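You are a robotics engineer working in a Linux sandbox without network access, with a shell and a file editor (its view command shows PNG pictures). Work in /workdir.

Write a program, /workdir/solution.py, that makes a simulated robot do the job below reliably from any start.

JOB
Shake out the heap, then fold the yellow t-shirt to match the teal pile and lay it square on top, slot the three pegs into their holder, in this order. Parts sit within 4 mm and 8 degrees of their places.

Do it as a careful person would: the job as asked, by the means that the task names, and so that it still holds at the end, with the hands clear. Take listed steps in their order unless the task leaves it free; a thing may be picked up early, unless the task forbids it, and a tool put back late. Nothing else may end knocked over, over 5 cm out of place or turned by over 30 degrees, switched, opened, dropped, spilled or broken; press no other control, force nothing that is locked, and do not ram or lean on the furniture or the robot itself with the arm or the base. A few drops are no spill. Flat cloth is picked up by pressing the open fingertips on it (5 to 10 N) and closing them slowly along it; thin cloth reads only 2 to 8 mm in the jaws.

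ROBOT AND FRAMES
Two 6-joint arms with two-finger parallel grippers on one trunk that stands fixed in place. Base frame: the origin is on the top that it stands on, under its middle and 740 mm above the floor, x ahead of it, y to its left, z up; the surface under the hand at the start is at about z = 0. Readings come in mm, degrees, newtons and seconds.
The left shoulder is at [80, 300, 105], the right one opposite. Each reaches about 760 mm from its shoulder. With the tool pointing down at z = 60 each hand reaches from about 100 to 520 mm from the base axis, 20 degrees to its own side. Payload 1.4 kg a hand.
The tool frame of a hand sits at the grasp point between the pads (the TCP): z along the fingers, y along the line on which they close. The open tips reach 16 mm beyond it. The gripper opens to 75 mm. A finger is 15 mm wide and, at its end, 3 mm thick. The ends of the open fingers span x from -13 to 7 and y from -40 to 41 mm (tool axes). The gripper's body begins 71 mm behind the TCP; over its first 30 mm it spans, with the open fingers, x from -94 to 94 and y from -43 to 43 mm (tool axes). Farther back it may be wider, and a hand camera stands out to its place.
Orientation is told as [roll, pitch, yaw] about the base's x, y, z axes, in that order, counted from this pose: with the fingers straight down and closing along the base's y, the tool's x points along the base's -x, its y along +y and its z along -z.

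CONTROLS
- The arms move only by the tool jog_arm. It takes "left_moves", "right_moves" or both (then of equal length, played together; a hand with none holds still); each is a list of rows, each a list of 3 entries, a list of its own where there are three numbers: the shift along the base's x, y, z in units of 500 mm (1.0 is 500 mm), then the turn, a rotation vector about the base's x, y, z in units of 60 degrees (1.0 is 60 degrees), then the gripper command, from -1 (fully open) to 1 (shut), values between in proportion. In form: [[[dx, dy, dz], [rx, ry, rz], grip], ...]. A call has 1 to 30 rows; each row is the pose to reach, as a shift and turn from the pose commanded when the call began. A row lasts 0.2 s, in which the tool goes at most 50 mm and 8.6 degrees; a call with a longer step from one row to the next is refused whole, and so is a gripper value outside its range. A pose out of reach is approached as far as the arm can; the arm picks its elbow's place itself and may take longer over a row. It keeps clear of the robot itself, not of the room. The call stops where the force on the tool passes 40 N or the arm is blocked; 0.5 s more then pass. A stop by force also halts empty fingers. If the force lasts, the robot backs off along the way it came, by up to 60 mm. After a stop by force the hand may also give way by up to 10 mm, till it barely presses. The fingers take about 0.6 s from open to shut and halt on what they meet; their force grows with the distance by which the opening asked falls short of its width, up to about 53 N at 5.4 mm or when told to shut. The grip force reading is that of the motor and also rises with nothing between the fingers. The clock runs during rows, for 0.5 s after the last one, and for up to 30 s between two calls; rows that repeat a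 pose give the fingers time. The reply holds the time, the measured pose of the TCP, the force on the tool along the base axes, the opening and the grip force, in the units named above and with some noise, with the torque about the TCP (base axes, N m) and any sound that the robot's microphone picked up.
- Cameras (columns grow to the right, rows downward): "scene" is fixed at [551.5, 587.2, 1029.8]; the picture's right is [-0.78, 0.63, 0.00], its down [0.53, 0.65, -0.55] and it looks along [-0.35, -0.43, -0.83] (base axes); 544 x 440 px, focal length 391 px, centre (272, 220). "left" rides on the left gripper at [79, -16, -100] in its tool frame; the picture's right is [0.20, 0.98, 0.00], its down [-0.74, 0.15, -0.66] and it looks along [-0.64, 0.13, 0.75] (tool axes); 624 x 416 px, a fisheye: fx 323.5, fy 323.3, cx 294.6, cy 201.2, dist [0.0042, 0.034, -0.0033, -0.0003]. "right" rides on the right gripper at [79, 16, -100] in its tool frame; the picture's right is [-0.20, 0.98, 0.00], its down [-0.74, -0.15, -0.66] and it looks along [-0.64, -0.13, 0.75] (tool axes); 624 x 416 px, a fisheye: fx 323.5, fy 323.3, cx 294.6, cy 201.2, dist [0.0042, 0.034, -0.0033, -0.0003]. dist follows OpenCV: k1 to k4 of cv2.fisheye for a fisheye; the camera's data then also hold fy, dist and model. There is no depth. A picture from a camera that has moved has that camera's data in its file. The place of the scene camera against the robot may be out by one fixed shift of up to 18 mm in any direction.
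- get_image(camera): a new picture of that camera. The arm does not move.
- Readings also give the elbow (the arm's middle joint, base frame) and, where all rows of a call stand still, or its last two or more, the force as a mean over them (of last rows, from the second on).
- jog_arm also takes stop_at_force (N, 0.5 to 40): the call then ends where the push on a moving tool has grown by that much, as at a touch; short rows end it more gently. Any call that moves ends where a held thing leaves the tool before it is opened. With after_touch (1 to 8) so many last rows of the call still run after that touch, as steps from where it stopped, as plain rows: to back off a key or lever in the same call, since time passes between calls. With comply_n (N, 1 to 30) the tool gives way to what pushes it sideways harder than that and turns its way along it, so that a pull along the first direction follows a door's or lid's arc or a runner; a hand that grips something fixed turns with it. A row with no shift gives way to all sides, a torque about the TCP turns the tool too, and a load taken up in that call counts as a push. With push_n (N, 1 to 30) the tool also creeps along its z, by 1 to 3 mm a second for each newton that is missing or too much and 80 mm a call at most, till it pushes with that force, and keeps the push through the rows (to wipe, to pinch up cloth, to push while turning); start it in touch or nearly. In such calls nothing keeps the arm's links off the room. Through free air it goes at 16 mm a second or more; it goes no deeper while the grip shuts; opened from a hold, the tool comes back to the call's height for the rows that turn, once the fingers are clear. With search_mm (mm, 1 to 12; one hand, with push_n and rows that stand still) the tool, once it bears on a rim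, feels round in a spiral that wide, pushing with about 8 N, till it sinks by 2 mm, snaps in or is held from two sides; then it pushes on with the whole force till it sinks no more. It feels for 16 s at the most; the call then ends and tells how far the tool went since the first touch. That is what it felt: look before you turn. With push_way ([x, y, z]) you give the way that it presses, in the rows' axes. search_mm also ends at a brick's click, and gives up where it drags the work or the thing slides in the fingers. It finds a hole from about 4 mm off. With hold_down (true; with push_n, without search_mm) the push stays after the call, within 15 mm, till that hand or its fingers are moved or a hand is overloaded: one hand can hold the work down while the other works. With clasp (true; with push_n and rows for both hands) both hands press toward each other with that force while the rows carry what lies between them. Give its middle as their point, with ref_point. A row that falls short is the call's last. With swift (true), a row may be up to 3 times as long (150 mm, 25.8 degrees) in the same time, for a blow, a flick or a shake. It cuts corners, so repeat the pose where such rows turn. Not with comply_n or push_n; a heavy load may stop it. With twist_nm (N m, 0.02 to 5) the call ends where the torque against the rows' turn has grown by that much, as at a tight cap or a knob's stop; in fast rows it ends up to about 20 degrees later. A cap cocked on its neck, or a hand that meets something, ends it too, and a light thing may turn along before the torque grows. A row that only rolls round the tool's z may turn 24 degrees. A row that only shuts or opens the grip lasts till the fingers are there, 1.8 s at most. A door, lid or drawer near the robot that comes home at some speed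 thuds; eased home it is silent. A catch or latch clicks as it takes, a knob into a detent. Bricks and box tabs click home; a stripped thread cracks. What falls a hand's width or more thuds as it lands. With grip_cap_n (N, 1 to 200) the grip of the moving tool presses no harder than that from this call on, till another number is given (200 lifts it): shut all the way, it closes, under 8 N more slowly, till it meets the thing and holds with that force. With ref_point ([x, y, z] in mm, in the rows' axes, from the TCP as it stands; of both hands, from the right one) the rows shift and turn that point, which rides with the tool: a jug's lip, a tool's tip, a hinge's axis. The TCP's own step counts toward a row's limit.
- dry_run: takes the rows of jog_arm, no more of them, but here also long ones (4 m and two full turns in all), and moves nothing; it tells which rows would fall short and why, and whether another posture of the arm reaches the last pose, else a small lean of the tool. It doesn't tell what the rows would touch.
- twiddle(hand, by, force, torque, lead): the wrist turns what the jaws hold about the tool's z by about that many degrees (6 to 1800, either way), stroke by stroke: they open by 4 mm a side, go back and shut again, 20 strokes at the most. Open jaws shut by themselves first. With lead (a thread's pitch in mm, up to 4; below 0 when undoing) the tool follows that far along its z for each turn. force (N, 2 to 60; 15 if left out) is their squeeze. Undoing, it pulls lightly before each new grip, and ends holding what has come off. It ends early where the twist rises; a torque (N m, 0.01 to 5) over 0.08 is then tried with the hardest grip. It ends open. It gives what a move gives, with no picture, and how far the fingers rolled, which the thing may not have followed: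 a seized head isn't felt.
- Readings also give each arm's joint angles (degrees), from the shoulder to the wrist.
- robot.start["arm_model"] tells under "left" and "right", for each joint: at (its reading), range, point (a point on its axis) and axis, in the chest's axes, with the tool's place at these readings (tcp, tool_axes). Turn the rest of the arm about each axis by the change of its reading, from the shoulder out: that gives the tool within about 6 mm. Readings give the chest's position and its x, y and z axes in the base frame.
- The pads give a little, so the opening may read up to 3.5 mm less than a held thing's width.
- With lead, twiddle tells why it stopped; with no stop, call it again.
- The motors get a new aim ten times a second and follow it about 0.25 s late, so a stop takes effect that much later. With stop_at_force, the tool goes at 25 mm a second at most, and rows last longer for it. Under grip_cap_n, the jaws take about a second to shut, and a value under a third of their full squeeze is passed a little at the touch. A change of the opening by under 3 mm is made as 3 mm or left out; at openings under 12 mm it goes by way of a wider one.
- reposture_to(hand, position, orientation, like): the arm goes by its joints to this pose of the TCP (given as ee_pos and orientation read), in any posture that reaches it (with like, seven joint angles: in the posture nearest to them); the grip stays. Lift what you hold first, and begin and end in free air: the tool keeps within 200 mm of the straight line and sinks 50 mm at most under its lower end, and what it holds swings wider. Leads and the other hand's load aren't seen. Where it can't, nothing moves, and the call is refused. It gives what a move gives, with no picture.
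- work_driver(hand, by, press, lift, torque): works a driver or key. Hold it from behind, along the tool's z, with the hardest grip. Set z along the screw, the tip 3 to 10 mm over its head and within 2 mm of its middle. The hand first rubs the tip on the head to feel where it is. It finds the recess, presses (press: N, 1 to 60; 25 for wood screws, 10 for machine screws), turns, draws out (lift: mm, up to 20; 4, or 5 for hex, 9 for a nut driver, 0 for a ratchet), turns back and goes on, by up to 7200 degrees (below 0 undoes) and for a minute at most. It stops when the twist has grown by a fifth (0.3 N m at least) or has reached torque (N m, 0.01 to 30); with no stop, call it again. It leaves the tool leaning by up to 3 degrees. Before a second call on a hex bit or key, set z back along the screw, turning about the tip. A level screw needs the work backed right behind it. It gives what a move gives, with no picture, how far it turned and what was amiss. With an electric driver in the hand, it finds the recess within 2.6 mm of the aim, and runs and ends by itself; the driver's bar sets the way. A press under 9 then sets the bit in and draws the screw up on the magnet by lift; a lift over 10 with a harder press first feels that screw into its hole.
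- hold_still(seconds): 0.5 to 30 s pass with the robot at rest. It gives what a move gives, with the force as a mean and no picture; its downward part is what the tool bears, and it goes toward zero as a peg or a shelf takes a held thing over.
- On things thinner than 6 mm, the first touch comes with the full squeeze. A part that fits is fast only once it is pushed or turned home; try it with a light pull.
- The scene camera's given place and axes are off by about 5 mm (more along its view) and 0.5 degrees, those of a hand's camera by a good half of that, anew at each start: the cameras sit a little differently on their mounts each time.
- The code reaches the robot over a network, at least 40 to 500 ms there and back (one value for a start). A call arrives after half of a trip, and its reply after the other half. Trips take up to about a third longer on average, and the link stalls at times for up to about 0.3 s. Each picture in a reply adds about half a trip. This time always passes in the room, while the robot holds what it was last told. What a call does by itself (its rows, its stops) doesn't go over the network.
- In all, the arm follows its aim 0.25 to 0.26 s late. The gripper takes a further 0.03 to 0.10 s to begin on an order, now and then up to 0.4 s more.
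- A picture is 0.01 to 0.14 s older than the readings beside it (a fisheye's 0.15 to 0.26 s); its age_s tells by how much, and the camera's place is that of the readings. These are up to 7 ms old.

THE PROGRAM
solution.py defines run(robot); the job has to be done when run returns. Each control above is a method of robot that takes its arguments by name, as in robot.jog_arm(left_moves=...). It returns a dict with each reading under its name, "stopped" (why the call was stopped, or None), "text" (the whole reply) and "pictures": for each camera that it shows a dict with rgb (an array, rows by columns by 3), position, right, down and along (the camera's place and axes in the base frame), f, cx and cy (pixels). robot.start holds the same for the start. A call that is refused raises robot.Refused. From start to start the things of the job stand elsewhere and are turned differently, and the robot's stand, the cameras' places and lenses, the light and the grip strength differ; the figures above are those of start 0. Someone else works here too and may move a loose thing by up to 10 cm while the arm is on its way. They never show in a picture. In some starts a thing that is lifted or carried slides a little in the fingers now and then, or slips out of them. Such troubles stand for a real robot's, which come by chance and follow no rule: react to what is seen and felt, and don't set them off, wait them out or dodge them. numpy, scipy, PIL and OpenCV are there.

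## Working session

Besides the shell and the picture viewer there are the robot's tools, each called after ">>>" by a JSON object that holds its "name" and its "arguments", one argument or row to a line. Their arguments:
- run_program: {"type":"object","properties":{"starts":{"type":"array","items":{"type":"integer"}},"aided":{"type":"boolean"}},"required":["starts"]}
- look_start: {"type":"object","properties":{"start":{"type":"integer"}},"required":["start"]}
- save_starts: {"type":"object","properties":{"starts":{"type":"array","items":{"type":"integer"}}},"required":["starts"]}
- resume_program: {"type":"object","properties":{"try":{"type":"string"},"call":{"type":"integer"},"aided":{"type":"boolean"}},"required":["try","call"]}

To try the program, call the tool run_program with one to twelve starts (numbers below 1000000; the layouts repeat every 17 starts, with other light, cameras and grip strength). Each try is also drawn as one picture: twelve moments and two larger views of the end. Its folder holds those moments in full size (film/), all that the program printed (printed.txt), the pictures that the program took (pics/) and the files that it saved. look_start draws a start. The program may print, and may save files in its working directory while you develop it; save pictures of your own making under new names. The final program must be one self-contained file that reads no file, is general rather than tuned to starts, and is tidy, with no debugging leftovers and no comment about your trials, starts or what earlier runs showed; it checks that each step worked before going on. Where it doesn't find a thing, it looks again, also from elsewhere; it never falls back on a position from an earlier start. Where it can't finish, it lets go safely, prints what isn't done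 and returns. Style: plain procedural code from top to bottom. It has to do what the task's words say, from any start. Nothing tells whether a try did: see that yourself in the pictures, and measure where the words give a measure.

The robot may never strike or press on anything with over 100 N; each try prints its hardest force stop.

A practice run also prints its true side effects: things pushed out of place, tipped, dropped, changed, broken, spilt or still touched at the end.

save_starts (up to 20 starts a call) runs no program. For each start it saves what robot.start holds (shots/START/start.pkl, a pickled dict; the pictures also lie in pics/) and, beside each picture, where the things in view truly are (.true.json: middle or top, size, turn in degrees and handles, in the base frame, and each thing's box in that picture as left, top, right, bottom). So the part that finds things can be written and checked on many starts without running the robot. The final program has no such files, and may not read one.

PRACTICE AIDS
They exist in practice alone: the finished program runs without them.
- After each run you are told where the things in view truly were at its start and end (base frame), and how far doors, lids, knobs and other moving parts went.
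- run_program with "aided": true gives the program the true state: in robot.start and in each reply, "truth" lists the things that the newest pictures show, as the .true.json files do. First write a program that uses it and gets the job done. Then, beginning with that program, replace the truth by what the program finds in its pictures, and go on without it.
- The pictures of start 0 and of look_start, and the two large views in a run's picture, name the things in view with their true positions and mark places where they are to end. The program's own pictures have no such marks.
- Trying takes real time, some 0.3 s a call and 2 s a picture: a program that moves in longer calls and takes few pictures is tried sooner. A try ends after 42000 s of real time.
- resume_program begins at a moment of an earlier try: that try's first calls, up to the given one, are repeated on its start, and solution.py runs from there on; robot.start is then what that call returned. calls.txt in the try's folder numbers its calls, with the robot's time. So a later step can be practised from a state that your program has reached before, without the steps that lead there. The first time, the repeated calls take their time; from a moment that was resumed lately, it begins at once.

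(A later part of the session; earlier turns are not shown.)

```bash
cd /workdir; cat src/d_shirt.py
```

```text
# ---------------------------------------------------------------- shaking out

FULL_LENGTH = 405  # a shirt that measures less from its hem has its top fallen over
SLEEVES = 242  # how far the spread sleeves end from the shirt's middle


def choose_lane(pile):
    """The shirt is laid out straight ahead, or askew by as much as keeps its sleeve off the things on the right."""
    picture = look_down("right", np.array([440, pile[1] + 90, 0]), 300)
    found = [points for colour in (green, red) for points in patches(picture, colour, (490, -300), (60, 250), 2, (10,))
             if len(points) > 120]
    state["skew"] = np.clip((np.concatenate(found + [[[0, -400]]])[:, 1].max() + 275) / 7.4, 0, 13)
    log('  skew', state['skew'], [f[:, 1].max() for f in found if len(f)])  #dbg


def lane(distance):
    """The point of the shirt's middle line that lies this far from the hem."""
    return np.array([152, 1.5 * state["skew"]]) + distance * heading(state["skew"])


def reach(hand, p):
    return np.linalg.norm(p - BASE[hand])


def see_heap(centre):
    """The heap's footprint as the left hand sees it from above."""
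    for height in (340, 400):
        picture = look_down("left", at(centre, 0), height)
        points = footprint(picture, yellow, centre, 320, 1.5, (1, 6))
        if len(points) < 2000:
            raise Setback("the shirt is not where it was seen")
        centre = box_of(points)[0]
        u, v = project(picture, np.column_stack([points, np.ones(len(points))]))
        if v.min() > 6:
            break
    return points


def heap_spots(points, way):
    """Where to pinch the heap: at the two points of its outline that lie farthest apart ("ends"), at the corner nearest
    to the robot and the point farthest from that ("corner"), or at the corners of what looks like its hem ("hem")."""
    ends, along = farthest_pair(points), 0
    if way == "corner":
        corner = tip_of(points, -AHEAD)
        ends = corner, max(ends, key=lambda p: np.linalg.norm(p - corner))
    elif way == "hem":
        hem, along, _ = find_hem(points, np.zeros(2))
        ends = [hem_corner(points, hem, along, side * left_of(along)) for side in (1, -1)]
    ends = dict(zip(HANDS, sorted(ends, key=lambda p: -p[1])))
    return {h: spot(points, p, unit(ends[OTHER[h]] - p) + along, 27, -AHEAD) for h, p in ends.items()}


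def take_heap(points, way):
    """Pinch the heap with both hands. What is out of reach is dragged nearer first."""
    for _ in range(4):
        if np.linalg.norm(np.subtract(*farthest_pair(points))) < 320 or not state["shaken"]:
            points = see_heap(box_of(points)[0])
        spots = heap_spots(points, way)
        far = max(HANDS, key=lambda h: reach(h, spots[h]["seen"]))
        end = spots[far]["seen"]
        if reach(far, end) < 585:
            return take(spots, above=160)
        hand = min(HANDS, key=lambda h: reach(h, end))
        take({hand: spots[far]}, above=160)
        p, R = pose(hand)
        goal = p[:2] + unit(BASE[far] - end) * (reach(far, end) - 545)
        carry([{hand: (at(q, z), R)} for q, z in ((p, 22), (goal, 22), (goal, 12))])
        let_go({hand: -spots[far]["inward"] * 22})
        points = see_shirt()
    raise Setback("the shirt is out of reach")


def shake_and_lay():
    """Hang the shirt between the hands, pull it taut, shake it and draw it flat onto the table."""
    def hands(x, z):
        return {h: (np.array([x, 8 * state["skew"] + SIDE[h] * half, z]), tool(0)) for h in HANDS}

    care = (0.2, 1, 0.2)
    half = max(span() / 2, 125)
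    carry([shifted(HANDS, UP * 130), hands(380, 430)], care)
    excess = 0
    while half < 240:
        before, step = span() / 2, min(35 if half < 180 else 25, 249 - half)
        half = before + step
        carry([hands(380, 430)], care)
        excess += max(0, half - span() / 2)
        half = span() / 2
        log('span', span(), 'tension', tension(), 'excess', excess)  #dbg
        if half - before < step * 0.6 or tension() > 7:
            break
    half -= min(excess, 25) + 3
    jerk = np.array([60, 0, -40])
    play({h: [(p + jerk * k, R, 0) for k in (0, 1, 0, 1, 0)]
          for h, (p, R) in planned([hands(380, 430)], care)[-1].items()}, swift=True)
    carry([hands(222, 360)], care, rest=1)
    end = 548 if half > 215 else 505
    carry([hands(x, z) for x, z in ((247, 330), (318, 251), (end - 114, 134), (end - 28, 45), (end, 16))], care)
    let_go({h: np.array([6.0, SIDE[h] * 22]) for h in HANDS}, 24)


def hem_corner(points, hem, along, side):
    near = nearby(points, hem + side * 150 + along * 10, 50)
    return corner_of(np.vstack([near, hem + side * 130 + along * 30]), side, -along)


def find_hem(points, expected):
    """Middle of the hem, direction toward the collar, and how well the outline of the lower body fits there;
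    a direction near the expected one counts for more."""
    s, t = np.mgrid[-28:124:4, -188:192:4]
    depth = np.minimum(s, 160 - abs(t))
    weight = np.where(depth > 8, 0.2 + (depth < 36), 0) - 1.0 * (depth < -8)
    weight *= 1 + 3 * np.exp(-np.hypot(s, 160 - abs(t)) / 40)
    centre, found = points.mean(0), []
    for along in map(heading, range(0, 360, 4)):
        fits = cv2.matchTemplate(np.float32(raster(points, centre, 340, 4, along)), np.float32(weight), cv2.TM_CCORR)
        row, column = np.unravel_index(fits.argmax(), fits.shape)
        hem = centre + along * (4 * row + 28 - 340) + left_of(along) * (4 * column + 188 - 340)
        found.append((fits.max() / weight[weight > 0].sum() + 0.05 * (along @ expected > 0.94), hem, along))
    fit, hem, along = max(found, key=lambda f: f[0])
    left, right = [hem_corner(points, hem, along, side * left_of(along)) for side in (1, -1)]
    log('  hem', ((left + right) / 2).round(), angle(along).round(), angle(-left_of(left - right)).round(1), 'fit', round(float(fit), 2), 'width', np.linalg.norm(left - right).round(), 'length', ((points - hem) @ along).max().round())  #dbg
    return (left + right) / 2, -left_of(unit(left - right)), fit


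def middle_line(points, hem, along):
    """Hem and direction of a shirt that lies open, by its two sides, and whether it lies flat."""
    s, t = (points - hem) @ along, (points - hem) @ left_of(along)
    levels = np.arange(30, 200, 20)
    sides = np.array([np.percentile(np.append(t[abs(s - level) < 6], 0), [0.5, 99.5]) for level in levels])
    slope, aside = np.polyfit(levels, sides.mean(1), 1)
    hem, along = hem + left_of(along) * aside, unit(along + left_of(along) * slope)
    s, t = (points - hem) @ along, (points - hem) @ left_of(along)
    filled = 4 * ((abs(t) < 120) & (s > 200) & (s < 380)).sum() / (240 * 180)
    width = np.percentile(np.ptp(sides, axis=1), 30)
    log('  line', hem.round(), angle(along).round(1), 'width', width.round(), 'length', s.max().round(), 'filled', filled.round(2))  #dbg
    return hem, along, s.max() > 412 and filled > 0.97 and width > 292


def front_is_up(hem, along, length):
    """The front collar shows at the top of a shirt whose front is up, or on the flap that has fallen over
    the back of one that does not lie at full length."""
    centre, full = hem + along * (length - 85), length > FULL_LENGTH
    picture = look_down("left", at(centre, 0), 260)
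    score = neckline(picture, "left", centre, (50 if full else 65, 50), along if full else -along, 8)[0]
    log('  neckline', round(float(score), 2), 'full', full)  #dbg
    return (score > 1.1) == full


def take_hem(points, hem, along, yaw, camera, slants=(0, 0)):
    """Pinch the hem at its corners, with the pair of hands facing `yaw`."""
    side = left_of(along) * np.sign(along @ heading(yaw))
    take({h: edge_spot(points, hem_corner(points, hem, along, SIDE[h] * side), -along, SIDE[h] * side,
                       23 - slant / 2, 25, slant, camera) for h, slant in zip(HANDS, slants)})


def hoist(goal, yaw):
    """Stations that lift the shirt from the table to hang over a goal."""
    return [pair(midpoint() + (goal - midpoint()) * share, z, facing() + (yaw - facing()) * turned)
            for share, turned, z in ((0.03, 0, 120), (0.2, 0.2, 260), (0.5, 0.6, 390), (1, 1, 425))]


def lay_in_lane(points, hem, along, yaw):
    """Hang the shirt by its hem and draw it flat onto the table, hem toward the robot."""
    skew = state["skew"]
    take_hem(points, hem, along, yaw, None if abs(yaw) < 45 else -AHEAD)
    carry(hoist(lane(435), skew), rest=2)
    path = ((435, 370), (352, 300), (228, 195), (112, 90), (46, 32), (21, 10))
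    carry([pair(lane(s), z, skew) for s, z in path], step=40)
    let_go({h: -26 * heading(skew - SIDE[h] * 11) for h in HANDS})


def lay_crosswise(points, hem, along, yaw):
    """Lay the shirt with its hem along the middle, where either hand reaches either corner."""
    take_hem(points, hem, along, yaw, heading(yaw + 90), (0, 20))
    path = ((380, 130, 410, 35), (360, 220, 340, 60), (325, 200, 230, 80), (310, 110, 90, 90), (310, 45, 12, 90))
    carry(hoist(np.array([380, 60]), 10) + [pair((x, y), z, turned) for x, y, z, turned in path])
    let_go({h: np.array([-5 * SIDE[h], -26]) for h in HANDS})


def shake_out():
    """Shake the shirt and lay it by its hem until it lies flat in the lane with its back up."""
    expected, front_up, way, lays = np.zeros(2), None, None, 0
    for _ in range(V['tries']):
        points = see_shirt()
        hem, along, fit = find_hem(points, expected)
        corners = [hem + side * 135 * left_of(along) for side in (1, -1)]
        yaws = [yaw for yaw, taken in ((angle(along), corners), (angle(-along), corners[::-1]))
                if abs(yaw) < 112 and all(135 < reach(h, p) < 590 for h, p in zip(HANDS, taken))]
        lies_open = fit > 0.95 and state["shaken"]
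        try:
            if lies_open:
                hem, along, flat = middle_line(points, hem, along)
                length = ((points - hem) @ along).max()
                if length > FULL_LENGTH or front_up is None:
                    front_up = front_is_up(hem, along, length)
                in_lane = np.linalg.norm(hem - lane(0)) < 80 and along @ heading(state["skew"]) > 0.975
                if in_lane and not front_up and (flat or (lays >= 2 and length > FULL_LENGTH)):
                    return hem, along
            right_way = [yaw for yaw in yaws if (along @ heading(yaw) < 0) == front_up]
            if not lies_open or not yaws:
                way = "ends" if way in (None, "hem") else "hem" if fit > 0.8 else "corner" if way == "ends" else "ends"
                expected, front_up, lays = AHEAD * (-1 if way == "hem" else 1), None, 0
                log('  WAY', way)  #dbg
                take_heap(points, way)
                shake_and_lay()
                state["shaken"] = True
            elif right_way or abs(yaws[0]) > 45:
                lay_in_lane(points, hem, along, (right_way + yaws)[0])
                expected, front_up, lays = heading(state["skew"]), not right_way, lays + bool(right_way)
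            else:
                lay_crosswise(points, hem, along, yaws[0])
                expected, front_up = left_of(AHEAD), True
        except Setback as setback:
            print("Trying again, as", setback)
            log('SETBACK', setback)  #dbg
            put_down()
            front_up = None
    raise Setback("the shirt does not come to lie flat")


# ---------------------------------------------------------------- folding

def mirrored(hand, line, out, z):
    """Where the cloth in a hand comes to lie when it is folded about the line through a point."""
    p = pose(hand)[0][:2]
    return at(p - 2 * out * ((p - line) @ out), z)


def fold_side(points, hem, along, hand, widths):
    """Fold the side and sleeve that lie toward this hand onto the shirt's back, `widths` from its middle
    at the chest and at the hem. The other hand takes the hem's corner first and leans out of the way."""
    out, other, s = SIDE[hand] * left_of(along), OTHER[hand], (points - hem) @ along
    cuff = tip_of(points[(s > 265) & (s < 385)], out)
    park()
    take({other: edge_spot(points, hem_corner(points, hem, along, out), out, -along, 30, 22, 0, -AHEAD)})
    carry([{other: (pose(other)[0] + UP * 8, follow(other, np.eye(3), out * 35))}])
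    take({hand: spot(points, cuff, -out, 22, -AHEAD)}, 10)
    slack = V['slack'] * max(0, SLEEVES - (cuff - hem) @ out)
    log('  cuff', ((cuff - hem) @ along).round(), ((cuff - hem) @ out).round())  #dbg
    goals = {hand: mirrored(hand, hem + out * (widths[0] - slack / 2), out, 17),
             other: mirrored(other, hem + out * widths[1], out, 15)}
    fold(goals, out, 0.75, 40, 22)


def edges(points, hem, along, hand):
    """How far the side toward this hand lies from the shirt's middle, at the chest and at the hem."""
    s, t = (points - hem) @ along, SIDE[hand] * (points - hem) @ left_of(along)
    found = np.array([np.percentile(np.append(t[abs(s - level) < 35], 0), 99.5) for level in (325, 45)])
    log('  edges', hand, [round(np.percentile(np.append(t[abs(s - level) < 15], 0), 99.5)) for level in (20, 60, 130, 200, 270, 330, 385)])  #dbg
    return found


def fold_sides(hem, along, width):
    """Fold the shirt to a strip of this width that tapers toward the hem, so that the shoulders will cover that."""
    points = see_shirt()
    hem, along, _ = middle_line(points, *find_hem(points, along)[:2])
    widths = np.array([width, width - 6]) / 2
    for hand, roll in zip(HANDS, (7, 4)):
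        fold_side(points, hem, along, hand, widths + roll)
        points = sharpened(see_shirt(14))
        if abs(edges(points, hem, along, hand) - widths).max() > 32:
            raise Setback("a side of the shirt did not fold over as it should")
    edges(points, hem, along, 'left')  #dbg
    return points, along


def fold_in_half(points, along):
    """Lay the shoulders on the hem; gives the footprint of the folded shirt."""
    left, s = left_of(along), points @ along
    corners = {h: corner_of(points[s > s.max() - 90], SIDE[h] * left, along) for h in HANDS}
    take({h: edge_spot(points, corners[h], SIDE[h] * left, along, 14, 30, 35, -AHEAD) for h in HANDS}, 12, 12, least=2)
    line = along * (np.mean(list(corners.values()), 0) @ along + np.percentile(s, 1) - 32) / 2
    sides = np.percentile(points[s < s.min() + 100] @ left, [1, 99])
    aside = 0.8 * (sides.mean() - midpoint() @ left) + V['cbias']
    log('  half', 'aside', aside.round(), 'span', span().round(), 'length', np.ptp(s).round(), 'line', (line @ along - s.min()).round())  #dbg
    fold({h: mirrored(h, line, along, 24) + at(left * aside, 0) for h in HANDS}, along, 0.38, 20, 28)
    return see_folded(yellow, box_of(see_shirt(30))[0], 14)[0]


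# ---------------------------------------------------------------- the pile

PILE_TOP = 50
LET_GO_AT = PILE_TOP + 17
LONGEST, SHORTEST = 782, 166  # how far from their axes the arms reach with the shirt hanging from them


def see_pile():
    """Find the teal pile's footprint; gives its middle, axis, length and width."""
    for radius in (200, 300):
        park((300, -400), radius)
        points = footprint(look("scene"), teal, (300, -400), 330, 2, (12, PILE_TOP))
        if len(points) > 6000:
            state["pile"] = see_folded(teal, box_of(points)[0], PILE_TOP - 12)[0]
            log('  pile hand', *[np.round(v, 2) for v in box_of(state['pile'])])  #dbg
            return box_of(state["pile"])
    raise Setback("the teal pile is not in sight")


def within_reach(places):
    """The nearest places for both hands, as far apart as before, that the arms can take."""
    x, y = (places["right"] - at(BASE["right"], 0))[:2]
    shift = np.array([max(0, np.sqrt(max(0, SHORTEST ** 2 - y ** 2)) - x), 0, 0])
    x, y, z = places["left"] + shift - at(BASE["left"], 105)
    longest = 20 + np.sqrt((LONGEST - 20) ** 2 - z ** 2)
    shift[1] = max(0, -y - np.sqrt(longest ** 2 - x ** 2))
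    return {h: p + shift for h, p in places.items()}


def side_spot(points, along, hand):
    """On the folded shirt's side, a little way from its fold; deeper where a sleeve peeks out."""
    out, s = SIDE[hand] * left_of(along), points @ along
    corner = corner_of(points[s > s.max() - 80], out, along)
    place = corner - along * V['back2']
    peeking = np.percentile(points[abs(s - place @ along) < 10] @ out, 99) - corner @ out
    log('  peeking', hand, peeking.round())  #dbg
    return spot(points, place + out * peeking, -out, V['depth'] + np.clip(peeking - 6, 0, 20), -AHEAD)


def take_packet(points, along):
    """Pinch the folded shirt's sides and lift it a little. A hand that holds only its upper half takes it anew."""
    spots = {h: side_spot(points, along, h) for h in HANDS}
    for attempt in range(3):
        for hand in spots:
            take({hand: spots[hand]}, 26, V['pslope'], least=4.3)
        carry([shifted(HANDS, UP * 45)], step=20, rest=1)
        spots = {h: dict(state["grip"][h], depth=state["grip"][h]["depth"] + 7)
                 for h in HANDS if reading(h, "grip_width") < 3.7}
        log('  TRIAL', [reading(h, 'grip_width') for h in HANDS])  #dbg
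        if not spots or attempt == 2:
            return
        carry([{h: (at(pose(h)[0], 10), pose(h)[1]) for h in HANDS}], step=20)
        let_go({h: -s["inward"] * 30 for h, s in spots.items()})


def stack(points, along):
    """Lift the folded shirt near its fold and draw it onto the pile, collar first.

    The left hand holds it from the side, so that it reaches the pile, and rolls with it.
    """
    middle, along, length, _ = box_of(points, along)
    left, end = left_of(along), points[(points - middle) @ along > length / 2 - 80]
    centre, axis = see_pile()[:2]
    take_packet(points, along)
    starts = {h: pose(h)[0][:2] for h in HANDS}
    ahead = (midpoint() - middle) @ along
    aside = (midpoint() - np.mean([corner_of(end, side * left, along) for side in (1, -1)], 0)) @ left + 1
    ends = {h: centre + axis * (ahead + farther) + left_of(axis) * (aside + SIDE[h] * (span() / 2 + 2))
            for h, farther in zip(HANDS, (14, 3))}
    hang = length / 2 + ahead - 10
    log('  stack', {h: (starts[h].round(), ends[h].round(), reading(h, 'grip_width')) for h in HANDS}, 'span', span().round(), 'hang', round(hang), 'aside', aside.round())  #dbg

    def station(share, shift, z, roll=30, lean=75):
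        """A share of the way to the pile, with the held end tipped up by so many degrees."""
        places = within_reach({h: at(starts[h] + (ends[h] - starts[h]) * share + shift, z + 4 * (h == "left") * share)
                               for h in HANDS})
        swing = turn(UP, share * (angle(axis) - angle(along)))
        leans = {"left": -left * lean, "right": state["grip"]["right"]["inward"] * 25}
        return {h: (places[h], follow(h, swing @ turn(at(left, 0), -min(roll, most)), leans[h]))
                for h, most in zip(HANDS, (30, 25))}

    high, behind = PILE_TOP + hang + 25, left_of(axis) * 10 - axis * hang
    carry([station(share, -along * hang * back, z, lean=lean) for share, back, z, lean in
           ((0, 0.26, hang * 0.6, 45), (0, 0.43, hang + 15, 50), (0.1, 0.26, high, 55))], step=30)
    carry([station(0.7, -axis * 60, high), station(1, behind * 0.82, high)], step=30, rest=2)
    look('scene')  #dbg
    path = ((0.81, 0.865, 30), (0.51, 0.58, 30), (0.22, 0.23, 30), (0.05, 0.045, 18), (0, 0, 0))
    carry([station(1, behind * back, LET_GO_AT + (hang - 17) * z, roll) for back, z, roll in path],
          floor=PILE_TOP - 25, step=26)
    let_go({"left": -unit(pose("left")[1][:2, 2]) * 36}, 18)
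    if np.linalg.norm(pose("right")[0][:2] - ends["right"]) > 8:
        carry([{"right": (at(ends["right"], LET_GO_AT), pose("right")[1])}], step=15)
    let_go({"right": -state["grip"]["right"]["inward"] * 36}, 18)
    fly({"left": (np.array([330, 150, 150]), tool(0, (12, 0)))}, 150)


def fold_fault(points):
    """How far a folded shirt is from the size and square shape of the pile; up to 1 passes as neat.
    Loose cloth looks a little larger than the pressed pile."""
    middle, axis, length, width = box_of(points)
    larger = np.subtract((length, width), box_of(state["pile"])[2:])
    log('  FOLD', middle.round(), angle(axis).round(1), length.round(), width.round(), 'larger', larger.round(), 'out', outline_of(points, middle, axis)[1].round(), 'fill', (4 * len(points) / length / width).round(2))  #dbg
    return max(*abs(larger - 8) / 20, *outline_of(points, middle, axis)[1] / 15,
               (0.9 - 4 * len(points) / length / width) / 0.06)


def stack_fault():
    """Likewise for the shirt on the pile, whose edges it is to follow."""
    centre, axis = box_of(state["pile"])[:2]
    points, picture = see_folded(yellow, centre, PILE_TOP + 8)
    edges = outline_of(points, centre, axis)[0]
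    beyond = edges - outline_of(state["pile"], centre, axis)[0]
    uncovered = [outline_of(part, centre, axis)[0] - edges
                 for part in patches(picture, teal, centre, 170, 2, (PILE_TOP - 12,)) if len(part) > 500]
    log('  STACK', 'beyond', beyond.round(), 'turn', (angle(box_of(points, axis)[1]) - angle(axis)).round(), 'teal', np.round(uncovered))  #dbg
    return max(fold_fault(points), *abs(beyond - 5) / 18, *np.ravel(uncovered) / 20,
               abs(angle(box_of(points, axis)[1]) - angle(axis)) / 8)


def undo():
    """Pinch the upper layers in the middle of the shirt, wherever it lies, and let it fall open."""
    park((300, -200), 330)
    scene = look("scene")
    points = footprint(scene, yellow, (350, -100), (300, 720), 2, (10,))
    if len(points) < 2000:
        raise Setback("the yellow shirt is not in sight")
    floor = PILE_TOP * (np.linalg.norm(points.mean(0) - state["pile"].mean(0)) < 170)
    points = footprint(scene, yellow, (350, -100), (300, 720), 2, (floor + 10,))
    centre = min(points, key=lambda p: np.linalg.norm(p - points.mean(0)))
    hand = min(HANDS, key=lambda h: reach(h, centre))
    take({hand: spot(points, centre, SIDE[hand] * left_of(AHEAD), 22, -AHEAD, floor + 10)}, 20, 0, 170)
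    draw_out(hand)
```

```bash
cd /workdir; cat src/f_job.py; cat src/z_dbg.py; cat src/job33.py
```

```text
# ---------------------------------------------------------------- the job

PASSING = (1.0, 1.05, 1.2, np.inf)  # the fault up to which the shirt stays on the pile, attempt by attempt
TROUBLE = (Setback, ValueError, IndexError)  # the last two arise where a picture shows too little of a thing


def fold_and_stack(width, passing):
    """One attempt at the shirt, from the heap to the pile; gives the fault of the stack."""
    hem, along = shake_out()
    if not state["calibrated"]:
        calibrate(hem, along)
    points, along = fold_sides(hem, along, width)
    points = fold_in_half(points, along)
    if fold_fault(points) > 1.5 * passing:
        raise Setback("the fold does not match the pile")
    stack(points, along)
    fault = stack_fault()
    log('  FAULT', round(fault, 2))  #dbg
    if fault > passing:
        raise Setback("the shirt does not lie neatly on the pile")
    return fault


def do_shirt():
    """Fold the shirt onto the pile, and begin anew where that has not come out neat."""
    centre, _, _, width = see_pile()
    choose_lane(centre)
    for attempt, passing in enumerate(PASSING):
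        try:
            if attempt:
                undo()
            fault = fold_and_stack(width - V['narrower'], passing)
        except TROUBLE as trouble:
            print("Attempt", attempt + 1, "at the shirt failed:", trouble)
            log('FAILED', repr(trouble))  #dbg
            put_down()
            continue
        if fault > 1.2:
            raise Setback("it lies on the pile, but not neatly")
        return
    raise Setback("it is not on the pile")


def run(robot):
    state.update(robot=robot, readings=robot.start, opening={h: 75 for h in HANDS}, grip={}, shaken=False,
                 calibrated=False, errors={name: usual for name, (usual, _) in ERRORS.items()})
    state["mount"] = {h: camera_mount(h) for h in HANDS}
    for name, step in (("the shirt", do_shirt), ("the pegs", slot_pegs)):
        try:
            step()
            print("Done:", name)
        except TROUBLE as trouble:
            print("Not done:", name, "-", trouble)
    park()
import time, pickle, inspect
V = {}
def log(*a):
    with open('log.txt', 'a') as f: print(*a, file=f)
def where():
    names = [f.function for f in inspect.stack(0)[2:]]
    names = names[:names.index('run')] if 'run' in names else names
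    names = [n for n in names if n not in ('g', 'play', 'follow', 'look', 'job', '<dictcomp>', '<listcomp>')]
    return '.'.join(names[::-1][:3]) or 'job'
def note(rows):
    r = state['readings']; state['n'] += 1
    extra = [l for l in r['text'].split('\n') if not l.startswith(('time_s', 'left_', 'right_', 'chest', 'stop')) and 'allow a turn' not in l]
    log('#%d' % state['n'], where(), 't', r['time_s'], 'wall %.0f' % (time.time() - state['t0']), r['stopped'] or '', extra or '')
    for h in rows:
        log('   ', h, pose(h)[0].round(1), 'err', (pose(h)[0] - rows[h][-1][0]).round(), r[h + '_orientation'], 'F', r[h + '_wrist_force'], 'w', r[h + '_grip_width'])
def keep(c, r, p):
    state['n'] += 1; tag = where()
    state['log'].append((tag, c, dict({k: v for k, v in state['readings'].items() if k not in ('pictures', 'text')}, n=state['n'], truth=r.get('truth'), errors=dict(state['errors']), raw={k: v for k, v in r['pictures'][c].items() if k != 'rgb'}), p))
    cv2.imwrite('v%03d_%s_%s.jpg' % (state['n'], tag, c), np.asarray(p['rgb'])[:, :, ::-1], [1, 90])
    if 'truth' in r and V.get('pegs'):
        log('  TRUTH #%d' % state['n'], *[(t['name'][:5], t['centre'], t['yaw'], t['tilt']) for t in r['truth'] if 'red' in t['name'] or 'holder' in t['name'] or 'laundry' in t['name'] and c == 'scene'])
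    if 'truth' in r and c == 'scene':
        state['truth'] = r['truth']
        for t in r['truth']:
            if 'yellow' in t['name']: log('  TRUTH #%d' % state['n'], {k: np.round(v, 2).tolist() for k, v in t.items() if k not in ('name', 'box')})
            elif 'teal' in t['name'] and t['centre'][2] > 30: log('  TRUTH pile', t['centre'], t['yaw'])
def dump():
    L = [(t, c, r, dict(p, rgb=cv2.imencode('.png', np.asarray(p['rgb']))[1])) for t, c, r, p in state['log']]
    pickle.dump(L, open('log.pkl', 'wb'))
def begin(robot):
    state.update(robot=robot, readings=robot.start, opening={h: 75 for h in HANDS}, grip={}, t0=time.time(), n=0, log=[], truth=robot.start.get('truth'))
    state.update(shaken=False, calibrated=False, errors={name: usual for name, (usual, _) in ERRORS.items()}); state['mount'] = {h: camera_mount(h) for h in HANDS}
def truth(name): return [t for t in state['truth'] if name in t['name']]
def which(robot):
    k = robot.start['pictures']['scene']['position']
    return min(IDS, key=lambda i: np.linalg.norm(np.subtract(IDS[i], k)))
def trace(st, wishes, cost):
    if not V.get('trace'): return
    q = {h: joints(h, *st[h]) for h in st}
    log('    plan', where(), '%.2f' % cost, *['%s p%s q%s x%s z%s s%.0f ex%.0f' % (h[0], st[h][0].round().astype(int), q[h].round().astype(int), st[h][1][:, 0].round(1), st[h][1][:, 2].round(1), strain(h, q[h][None], balls(OTHER[h], q[OTHER[h]]) if len(q) > 1 else None, 0)[0], np.degrees(np.arccos(np.clip(st[h][1][:, 0] @ wishes[h][1][:, 0], -1, 1))) if wishes else 0) for h in st])
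def show(P): return '%s %s' % (P[0].round(1), Rot.from_matrix(P[1]).as_euler('xyz', degrees=True).round(1))
def job():
    centre, _, _, width = see_pile()
    choose_lane(centre)
    try:
        fold_and_stack(width - V['narrower'], np.inf)
    except TROUBLE as e:
        log('STOPPED', repr(e)); print('STOPPED', e); look('scene'); put_down()
    park(state['pile'].mean(0), 200); look('scene')
    if V['again']:
        V['tries'] = 7
        undo(); shake_out(); log('FLAT AGAIN'); print('flat again')
    park(); look('scene')
def run(robot):
    begin(robot); V.update(VAR[which(robot)]); log(V)
    try: job()
    except TROUBLE as e: log('STOPPED', repr(e)); print('STOPPED', e); park(); look('scene')
    finally: dump()
DEF = dict(trace=0, pegs=0, again=1, tries=7, narrower=12, slack=.25, cbias=0, back2=62, depth=28, pslope=15)
VAR = {i: dict(DEF) for i in IDS}
for i, d in {
    0: dict(depth=34), 2: dict(), 3: dict(depth=34, cbias=3), 6: dict(pslope=22), 7: dict(depth=34, slack=0, narrower=16), 9: dict(cbias=3),
    10: dict(slack=0, narrower=16), 11: dict(depth=34, pslope=22), 1: dict(depth=34), 4: dict(cbias=3), 8: dict(depth=34, cbias=3, slack=0, narrower=16), 15: dict(pslope=22),
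}.items(): VAR[i].update(d)
```

```bash
cd /workdir; cat src/e_pegs.py; cat dev/ed.py dev/sh2.py
```

```text
# ---------------------------------------------------------------- pegs and holder

SLOTS = (30.0, 0.0, -30.0)  # places of the slots across the holder
SLOT_FLOOR, RAIL_TOP = 8, 16
GRIP_HEIGHT = 8.5  # of the fingertips over a held peg's underside, so that they stay above the rails
SUNK = 4.9  # a peg that has gone down this far from the rails is in its slot
TABLE_END = 575  # beyond this x the cameras see the room


def greenness(view):
    r, g, b = view[..., 0], view[..., 1], view[..., 2]
    return (g - r - np.maximum(0, b - g + 8)) / (g + 30)


def redness(view):
    r, g, b = view[..., 0], view[..., 1], view[..., 2]
    return (r - g - 2.5 * np.maximum(0, g - b)) / (r + 30) - 0.12


def green(view, step):
    return (greenness(view) > 0.03) & (view[..., 2] - view[..., 0] < 0.8 * (view[..., 1] - view[..., 0]))


def green_block(view, step):
    """Green, without the fringe of the teal pile, and with the slots between the holder's rails filled in."""
    pile = morph(morph(teal(view, step), cv2.MORPH_OPEN, 40 / step), cv2.MORPH_DILATE, 14 / step)
    return morph(green(view, step) & ~pile, cv2.MORPH_CLOSE, 30 / step)


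def red(view, step):
    return (redness(view) > 0.08) & (view[..., 0] > 70)


def pink(view):
    """Red, even where glare has bleached it."""
    r, g, b = view[..., 0], view[..., 1], view[..., 2]
    return r - g - 1.5 * np.maximum(0, g - b) > 6


def holder_shape(hit):
    """How far inside the holder's green parts each line of sight passes; `hit` gives its x and y at a height."""
    levels = [hit(z) for z in (SLOT_FLOOR, RAIL_TOP)]
    outline = np.max([np.minimum(47 - abs(x), 50 - abs(y)) for x, y in levels], 0)
    slots = [np.min([np.minimum(41 - abs(x), 7.8 - abs(y - slot)) for x, y in levels], 0) for slot in SLOTS]
    return np.minimum(outline, -np.max(slots, 0))


def peg_shape(hit, layers=((0.5, 10), (3, 28), (8.5, 38), (14, 28), (16.5, 10))):
    """Likewise for a peg; each layer has a height and tells how far the tapered end reaches there."""
    levels = [(hit(z), length) for z, length in layers]
    return np.max([np.minimum(np.minimum(38 + x, length - x), 6 - abs(y)) for (x, y), length in levels], 0)


def slotted_peg_shape(hit):
    return peg_shape(hit, ((6.5, 36), (8.5, 38), (14, 28), (16.5, 10)))


def placed(frame, places, z):
    """Points for a grid of places at one height in the frame of a pose."""
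    return frame[0] + np.dstack([places, np.full(places.shape[:2], z)]) @ frame[1].T


def fit(picture, colour, shape, guess, half, doubt):
    """Pose of a thing, near a guess, at which its shape covers the pixels of its colour best, and the misfit.

    `doubt` tells how far the guess may be off: shifts and turns along the thing's own axes.
    """
    p, R = guess
    points = placed(guess, grid((0, 0), half, 1), 10)
    view = sample(picture, points)
    strength = colour(view)
    dim = view.max(-1) < 0.42 * np.percentile(view.max(-1), 70)
    glare = (view.min(-1) > 215) | ((view.min(-1) > 150) & (redness(view) > -0.1))
    hidden = (dim & (strength < 0.1)) | glare | (red(view, 1) & (colour is greenness))
    clear = ~morph(hidden, cv2.MORPH_DILATE, 3)
    target = np.clip(0.4 + 5 * strength, 0, 1)
    eye, doubt = np.array(picture["position"], float), np.array(doubt, float)

    def moved(change):
        return p + R @ (change * doubt)[:3], R @ cv2.Rodrigues(np.radians((change * doubt)[3:]))[0]

    def misfit(change, blur, used):
        q, S = moved(change)
        origin, sight = (eye - q) @ S, (points[used] - eye) @ S
        inside = shape(lambda z: (origin[:2] + sight[:, :2] * (z - origin[2]) / sight[:, 2:]).T)
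        wrong = 0.5 + 0.5 * np.tanh(inside / blur) - target[used]
        return np.concatenate([np.tanh(1.5 * wrong) * blur / 1.5, change * 2.5])

    change = np.zeros(6)
    for blur, skip in ((5, 3), (2, 2), (0.8, 1)):
        used = clear & (np.indices(clear.shape) % skip == 0).all(0)
        found = least_squares(misfit, change, args=(blur, used), max_nfev=12)
        change = found.x
    state['fit'] = view, target, clear, np.arctanh(misfit(change, 0.8, np.ones(clear.shape, bool))[:-6].reshape(clear.shape) * 1.5 / .8) / 1.5 + target  #dbg
    return moved(change), (abs(found.fun) > 0.38).sum() / max(1200, target[used].sum())


def combined(a, b):
    """Pose b, given in the frame of pose a."""
    return a[0] + a[1] @ b[0], a[1] @ b[1]


def inverse(a):
    return -a[1].T @ a[0], a[1].T


def level(p, yaw):
    return at(p, SLOT_FLOOR), turn(UP, yaw)


def holder_in(picture, guess=None):
    """The holder's pose in a hand's picture, or None."""
    guesses = [guess] if guess else []
    for points in patches(picture, green_block, np.array(picture["position"]) + [80, 0, 0], 300, 2, (12,)):
        centre, axis, length, width = box_of(points)
        if 60 < min(length, width) and max(length, width) < 135:
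            guesses += [(at(centre, 0), turn(UP, angle(axis) + extra)) for extra in (0, 90, -90)]
    for start in guesses:
        if start[1][0, 0] > -0.1:
            holder, misfit = fit(picture, greenness, holder_shape, start, 64, (10, 10, 10, 3, 3, 6))
            log('  holder', show(holder), 'misfit', round(misfit, 3))  #dbg
            stayed = start is guess and np.linalg.norm(holder[0] - guess[0]) < 8
            if misfit < (0.42 if stayed else 0.2):
                return holder
    return None


def pegs_in(picture, centre, half):
    """Rough poses of the pegs in a picture, by their near ends, since glare may bleach the far ones."""
    found = []
    for points in patches(picture, red, centre, half, 1, (20,)):
        middle, axis, length, width = box_of(points)
        if width > length:
            axis, length, width = left_of(axis) * np.sign(-axis[1]), width, length
        log('  red', middle.round(), round(angle(axis)), round(length), round(width))  #dbg
        if 16 < length < 110 and width < 36 and middle[0] - axis[0] * length / 2 < TABLE_END - 15:
            found.append(level(middle + axis * (40 - length / 2), angle(axis)))
    return found


def seat(holder, slot):
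    return combined(holder, (np.array([0, slot, SLOT_FLOOR]), np.eye(3)))


def peg_in_slot(picture, holder, slot):
    """The pose of the peg that covers a slot, if one does, and whether it lies flat in it."""
    place = seat(holder, slot)
    if pink(sample(picture, placed(place, grid((-15, 0), (18, 5), 1), 14))).mean() < 0.15:
        return None, False
    peg, misfit = fit(picture, redness, slotted_peg_shape, place, (50, 14), (5, 5, 0.3, 0.2, 0.3, 5))
    off = combined(inverse(place), peg)
    aside = abs(off[0][1]) + 38 * abs(off[1][1, 0])
    log('  seated', slot, show(off), 'aside', aside.round(1), 'misfit', round(misfit, 3))  #dbg
    return peg, misfit < 0.25 and abs(off[0][0]) < 6 and aside < 6


def upright(places, yaw):
    """Tool axes with which the right hand reaches these places, its jaws level and closing across `yaw`."""
    return plan({"right": (np.array(places), tool(yaw))}, SAME_SLOPE)[0]["right"]


def find_holder():
    """Roughly where the scene camera shows the holder."""
    for radius in (200, 320):
        park((450, -380), radius)
        for points in patches(look("scene"), green_block, (400, -200), (200, 560), 2, (12,)):
            if all(75 < size < 160 for size in box_of(points)[2:]):
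                return box_of(points)[0]
    raise Setback("the peg holder is not in sight")


def survey_pegs():
    """The holder, its empty slots and the pegs that are not yet in it, seen from aside and above."""
    holder, loose = None, []
    for shift in ((-70, -90), (-70, -170), (-60, 110), (-70, -280), (-150, -60), (-70, -20)):
        place = at(state["holder"] + shift, 105)
        fly({"right": (place, upright([place], 0))}, 105, 0)
        picture = look("right")
        seen = holder_in(picture)
        if seen:
            holder, state["holder"] = seen, seen[0][:2]
            slots = {slot: peg_in_slot(picture, holder, slot) for slot in SLOTS}
            covering = [peg for peg, _ in slots.values() if peg]
            loose = [peg for peg, seated in slots.values() if peg and not seated]
        elif not holder:
            state["holder"] = find_holder()
            continue
        margin = (60, 14) if seen else (70, 45)
        loose += [peg for peg in pegs_in(picture, place, 280)
                  if all(abs(combined(inverse(other), peg)[0][:2] / margin).max() > 1 for other in covering)]
        if loose or len(covering) == len(SLOTS):
            return holder, [slot for slot, (peg, _) in slots.items() if not peg], loose
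    raise Setback("the holder or a peg is not in sight")


def touch_down():
    """Lower the right hand till it bears on something; gives its height."""
    for _ in range(4):
        z = pose("right")[0][2]
        go(shifted(["right"], 0), rest=6, push_n=7, push_way=[0, 0, -1])
        if z - pose("right")[0][2] < 4:
            break
    return pose("right")[0][2]


def holds_peg():
    return state["opening"]["right"] == 0 and reading("right", "grip_width") > 8


def pick_peg(peg, holder, heights):
    """Take a peg by its middle, at the first of these heights over the ground that works; gives its pose in the hand."""
    hand = "right"
    for _ in range(4):
        R = upright([at(peg[0], 8), at(peg[0], 50), at(holder[0], 50)], angle(peg[1][:, 0]))
        fly({hand: (at(peg[0], 55) + 8 * peg[1][:, 0], R)}, 70, 32)
        picture, before = look(hand), peg
        guesses = [peg] + sorted(pegs_in(picture, peg[0], 130), key=lambda other: np.linalg.norm(other[0] - peg[0]))[:1]
        peg, misfit = min((fit(picture, redness, peg_shape, guess, (55, 16), (8, 5, 1, 0.3, 0.5, 8)) for guess in guesses),
                          key=lambda found: found[1])
        log('  peg', show(peg), 'misfit', round(misfit, 3), 'was', show(before))  #dbg
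        if misfit > 0.5:
            raise Setback("the peg is not where it was seen")
        if np.linalg.norm((peg[0] - before[0])[:2]) < 20:
            break
    R = turn(UP, angle(peg[1][:, 0]) - angle(before[1][:, 0])) @ R
    go({hand: (at(peg[0], 36), R)}, rest=1)
    go({hand: (at(peg[0], 14 + sag(R)), R)}, step=24)
    ground = touch_down()
    for height in heights:
        goal = at(peg[0], ground + height), R
        for _ in range(3):
            go({hand: goal}, opening=32)
            if np.linalg.norm((pose(hand)[0] - goal[0]) * (0.5, 0.5, 1)) < 1.3:
                break
        go(shifted([hand], 0), opening=0, rest=3)
        p, axes = pose(hand)
        log('  ground', round(ground, 1), 'delta', round(p[2] - ground, 1))  #dbg
        if holds_peg():
            return combined(inverse((p, axes)), (at(p, ground), axes_from(np.cross(axes[:, 1], UP), -axes[:, 2])))
        go(shifted([hand], 0), opening=32, rest=2)
    raise Setback("the fingers missed the peg")


def end_gap(picture, holder, y):
    """How far behind the holder's near edge a peg begins that rests on the rails at y."""
    peg = redness(sample(picture, placed(holder, grid((-27, y), (25, 3), 0.25), RAIL_TOP)))
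    wall = greenness(sample(picture, placed(holder, grid((-27, y), (25, 8), 0.25), SLOT_FLOOR)))
    return (np.argmax(peg.mean(1) > 0) - np.argmax(wall.mean(1) > 0)) / 4


def see_held_peg(grasp, holder, slot, height=None):
    """The newest estimates of the peg's pose in the hand and of the holder's pose, from the hand's camera.

    `height` tells how far the peg is over the floor of the slot, if that is known.
    """
    picture = look("right")
    if not holds_peg():
        raise Setback("the peg slipped from the fingers")
    holder = holder_in(picture, holder)
    if not holder:
        raise Setback("the holder is not where it was seen")
    p, R = combined(pose("right"), grasp)
    if height:
        eye = np.array(picture["position"], float)
        p = eye + (p - eye) * (seat(holder, slot)[0][2] + height - eye[2]) / (p[2] - eye[2])
    peg, misfit = fit(picture, redness, peg_shape, (p, R), (55, 14), (6, 3, 0.2, 0.1, 0.3, 0.2))
    grasp = combined(inverse(pose("right")), peg)
    if height:
        x, y = combined(inverse(holder), peg)[0][:2]
        log('  gap', round(x, 1), end_gap(picture, holder, y) - 9.3)  #dbg
        holder = combined(holder, (np.array([np.clip(x + 9.3 - end_gap(picture, holder, y), -3, 10), 0, 0]), np.eye(3)))
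    log('  held', height, *map(np.round, peg_offset(grasp, holder, slot), (1, 1)), 'misfit', round(misfit, 3), 'grasp', grasp[0].round(1))  #dbg
    return grasp, holder


def peg_offset(grasp, holder, slot):
    """The held peg's shift and turn from its seat."""
    p, R = combined(inverse(seat(holder, slot)), combined(pose("right"), grasp))
    return p, angle(R[:, 0])


def rest_on_rail(grasp, holder, slot, side):
    """Set the peg on the rail to one side of its slot, where the camera shows its offset without parallax."""
    hand = "right"

    def over_rail(z):
        (p, R), (off, twist) = pose(hand), peg_offset(grasp, holder, slot)
        return {hand: (at(p + holder[1] @ ([2, 7 * side, 0] - off * [1, 1, 0]), z), turn(UP, -twist) @ R)}

    p, R = pose(hand)
    clear = max(p[2] + 15, SLOT_FLOOR + GRIP_HEIGHT + sag(R) + 30)
    go({hand: (at(p, clear), R)}, step=20)
    for _ in range(4):
        go(over_rail(clear), step=30)
        grasp, holder = see_held_peg(grasp, holder, slot)
        if np.linalg.norm(over_rail(clear)[hand][0] - pose(hand)[0]) < 6:
            break
    go(over_rail(pose(hand)[0][2] - np.clip(peg_offset(grasp, holder, slot)[0][2] - 10, 8, 20)), step=12)
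    touch_down()
    return see_held_peg(grasp, holder, slot, RAIL_TOP - SLOT_FLOOR)


def corner_first(grasp, holder, slot, side):
    """Dip a near corner of the peg into the slot, slide it to the slot's side and set the peg upright there;
    tells whether it has sunk to the floor."""
    hand = "right"
    (p, R), twist = pose(hand), peg_offset(grasp, holder, slot)[1]
    origin, axes = seat(holder, slot)
    corner = combined(combined((p, R), grasp), (np.array([-38, 6.5 * side, 0]), np.eye(3)))[0]

    def tipped(x, y, rise, roll=18, pitch=4):
        swing = turn(axes[:, 0], -side * roll) @ turn(axes[:, 1], -pitch) @ turn(UP, -twist)
        place = at(origin + axes @ [x - 38, side * y, RAIL_TOP - SLOT_FLOOR], corner[2] + rise)
        return {hand: (place + swing @ (p - corner), swing @ R)}

    go(shifted([hand], UP * 12), tipped(4.5, 1, 10), step=8)
    go(tipped(1.5, 4, 2), step=5)
    rise = touch_down() - tipped(1.5, 4, 0)[hand][0][2]
    push = {"step": 3, "rest": 3, "push_n": 4, "push_way": [0, 0, -1]}
    go(tipped(0, 4, rise), tipped(0, 18, rise, pitch=0), tipped(0, 15, rise, 0, 0), wait=1, **push)
    if 1.5 < p[2] - pose(hand)[0][2] < SUNK:
        log('  half sunk', round(p[2] - pose(hand)[0][2], 1), 'at', peg_offset(grasp, holder, slot)[0].round(1))  #dbg
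        go(shifted([hand], -7 * np.sign(peg_offset(grasp, holder, slot)[0][0] + 1) * axes[:, 0]), **push)
    log('  SANK', round(p[2] - pose(hand)[0][2], 1), 'at', peg_offset(grasp, holder, slot)[0].round(1))  #dbg
    return p[2] - pose(hand)[0][2] > SUNK


def insert_peg(grasp, holder, slot):
    for _ in range(4):
        side = state["side"] = -state["side"]
        grasp, holder = rest_on_rail(grasp, holder, slot, -side)
        if corner_first(grasp, holder, slot, side):
            go(shifted(["right"], -side * 4 * holder[1][:, 1]))
            return release_peg()
    raise Setback("the peg does not go into its slot")


def release_peg():
    go(shifted(["right"], 0), opening=26, rest=2)
    go(shifted(["right"], -pose("right")[1][:, 2] * 45), step=20)


def set_down(place):
    """Lay the held peg down; one that is held on its side is rolled upright."""
    hand = "right"
    p, R = pose(hand)
    rolled = turn(np.cross(R[:, 1], UP), -62 if reading(hand, "grip_width") > 14.5 else 0) @ R
    go({hand: (at(p, 60), R)}, {hand: (at(place, 60), R)}, {hand: (at(place, 60), rolled)}, step=30)
    go({hand: (at(place, 22), rolled)}, step=20)
    touch_down()
    release_peg()


def slot_pegs():
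    """Put the loose pegs into the empty slots until all three are seen to sit in them.

    A peg that lies on the holder or on its side is first laid down properly beside the holder.
    """
    state.update(holder=find_holder(), side=1)
    for _ in range(8):
        holder, empty, loose = survey_pegs()
        if not loose:
            return
        peg, *others = sorted(loose, key=lambda other: np.linalg.norm(other[0] - holder[0]))
        on_holder = abs(combined(inverse(holder), peg)[0][:2]).max() < 52
        free = next(p for p in (holder[0] + holder[1] @ [-25, y, 0] for y in range(100, 500, 50))
                    if all(np.linalg.norm(other[0] - p) > 48 for other in others))
        try:
            grasp = pick_peg(peg, holder, (1.5,) if on_holder else (GRIP_HEIGHT, 1.5))
            if np.linalg.norm(grasp[0]) < 4.5 or reading("right", "grip_width") > 14.5 or not empty:
                set_down(free)
            else:
                insert_peg(grasp, holder, max(empty, key=lambda s: np.linalg.norm(seat(holder, s)[0] - peg[0])))
        except Setback as setback:
            print("Trying again, as", setback)
            log('SETBACK', setback)  #dbg
            if holds_peg():
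                set_down(free)
            else:
                release_peg()
    raise Setback("not all pegs are in the holder")
import re
A,B,C,D,P=['/workdir/src/%s.py'%n for n in ('a_arm','b_see','c_cloth','d_shirt','e_pegs')]
def sub(f,a,b,cnt=1):
    s=open(f).read(); assert s.count(a)>=1,(f,a); open(f,'w').write(s.replace(a,b) if cnt==0 else s.replace(a,b,cnt))
def redef(f,name,new):
    s=open(f).read(); m=re.search(r'^def %s\(.*?(?=^\n\n\S|\Z)'%name,s,re.S|re.M); assert m,name
    open(f,'w').write(s[:m.start()]+new.lstrip('\n')+s[m.end()+(2 if not new else 0):])
# sh2.py out pattern-of-tags runs...   top views (scene + survey) per run, one row per run
import sys,pickle,cv2,numpy as np,re,os
ns={}; exec(open('/workdir/src/a_arm.py').read()+open('/workdir/src/b_see.py').read()+open('/workdir/src/e_pegs.py').read(),ns)
def load(d):
    return [(t,c,r,dict(p,rgb=cv2.imdecode(p['rgb'],1))) for t,c,r,p in pickle.load(open(d+'/log.pkl','rb'))]
def tv(p,c=(350,20),half=(250,280),step=2.2,z=5):
    v=ns['top_view'](p,ns['grid'](np.array(c,float),half,step),z)[::-1,::-1]
    return np.ascontiguousarray(np.clip(v,0,255).astype(np.uint8)[:,:,::-1])
def label(im,s): cv2.putText(im,s,(2,11),0,.38,(0,0,0),3); cv2.putText(im,s,(2,11),0,.38,(255,255,255),1); return im
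def tile(rows):
    w=max(sum(i.shape[1] for i in r) for r in rows if r)
    out=[]
    for r in rows:
        if not r: continue
        h=max(i.shape[0] for i in r); x=np.hstack([np.pad(i,((0,h-i.shape[0]),(0,0),(0,0))) for i in r]); out.append(np.pad(x,((0,0),(0,w-x.shape[1]),(0,0))))
    return np.vstack(out)
if __name__=='__main__':
    out,pat=sys.argv[1:3]; step=float(os.environ.get('STEP',2.2)); a,b=map(int,os.environ.get('SL','0,99').split(',')); per=int(os.environ.get('PER',1))
    c=eval(os.environ.get('C','350,20')); half=eval(os.environ.get('H','250,280')); z=float(os.environ.get('Z',5))
    rows=[]
    for d in sys.argv[3:]:
        rows.append([label(tv(p,c,half,step,z),'%s #%d %s'%(d.split('start')[-1],r['n'],t[:14])) for t,cm,r,p in [e for e in load(d) if re.search(pat,e[0]+'_'+e[1])][a:b]])
    rows=[sum(rows[i:i+per],[]) for i in range(0,len(rows),per)]
    cv2.imwrite(out,tile(rows),[1,88])
```

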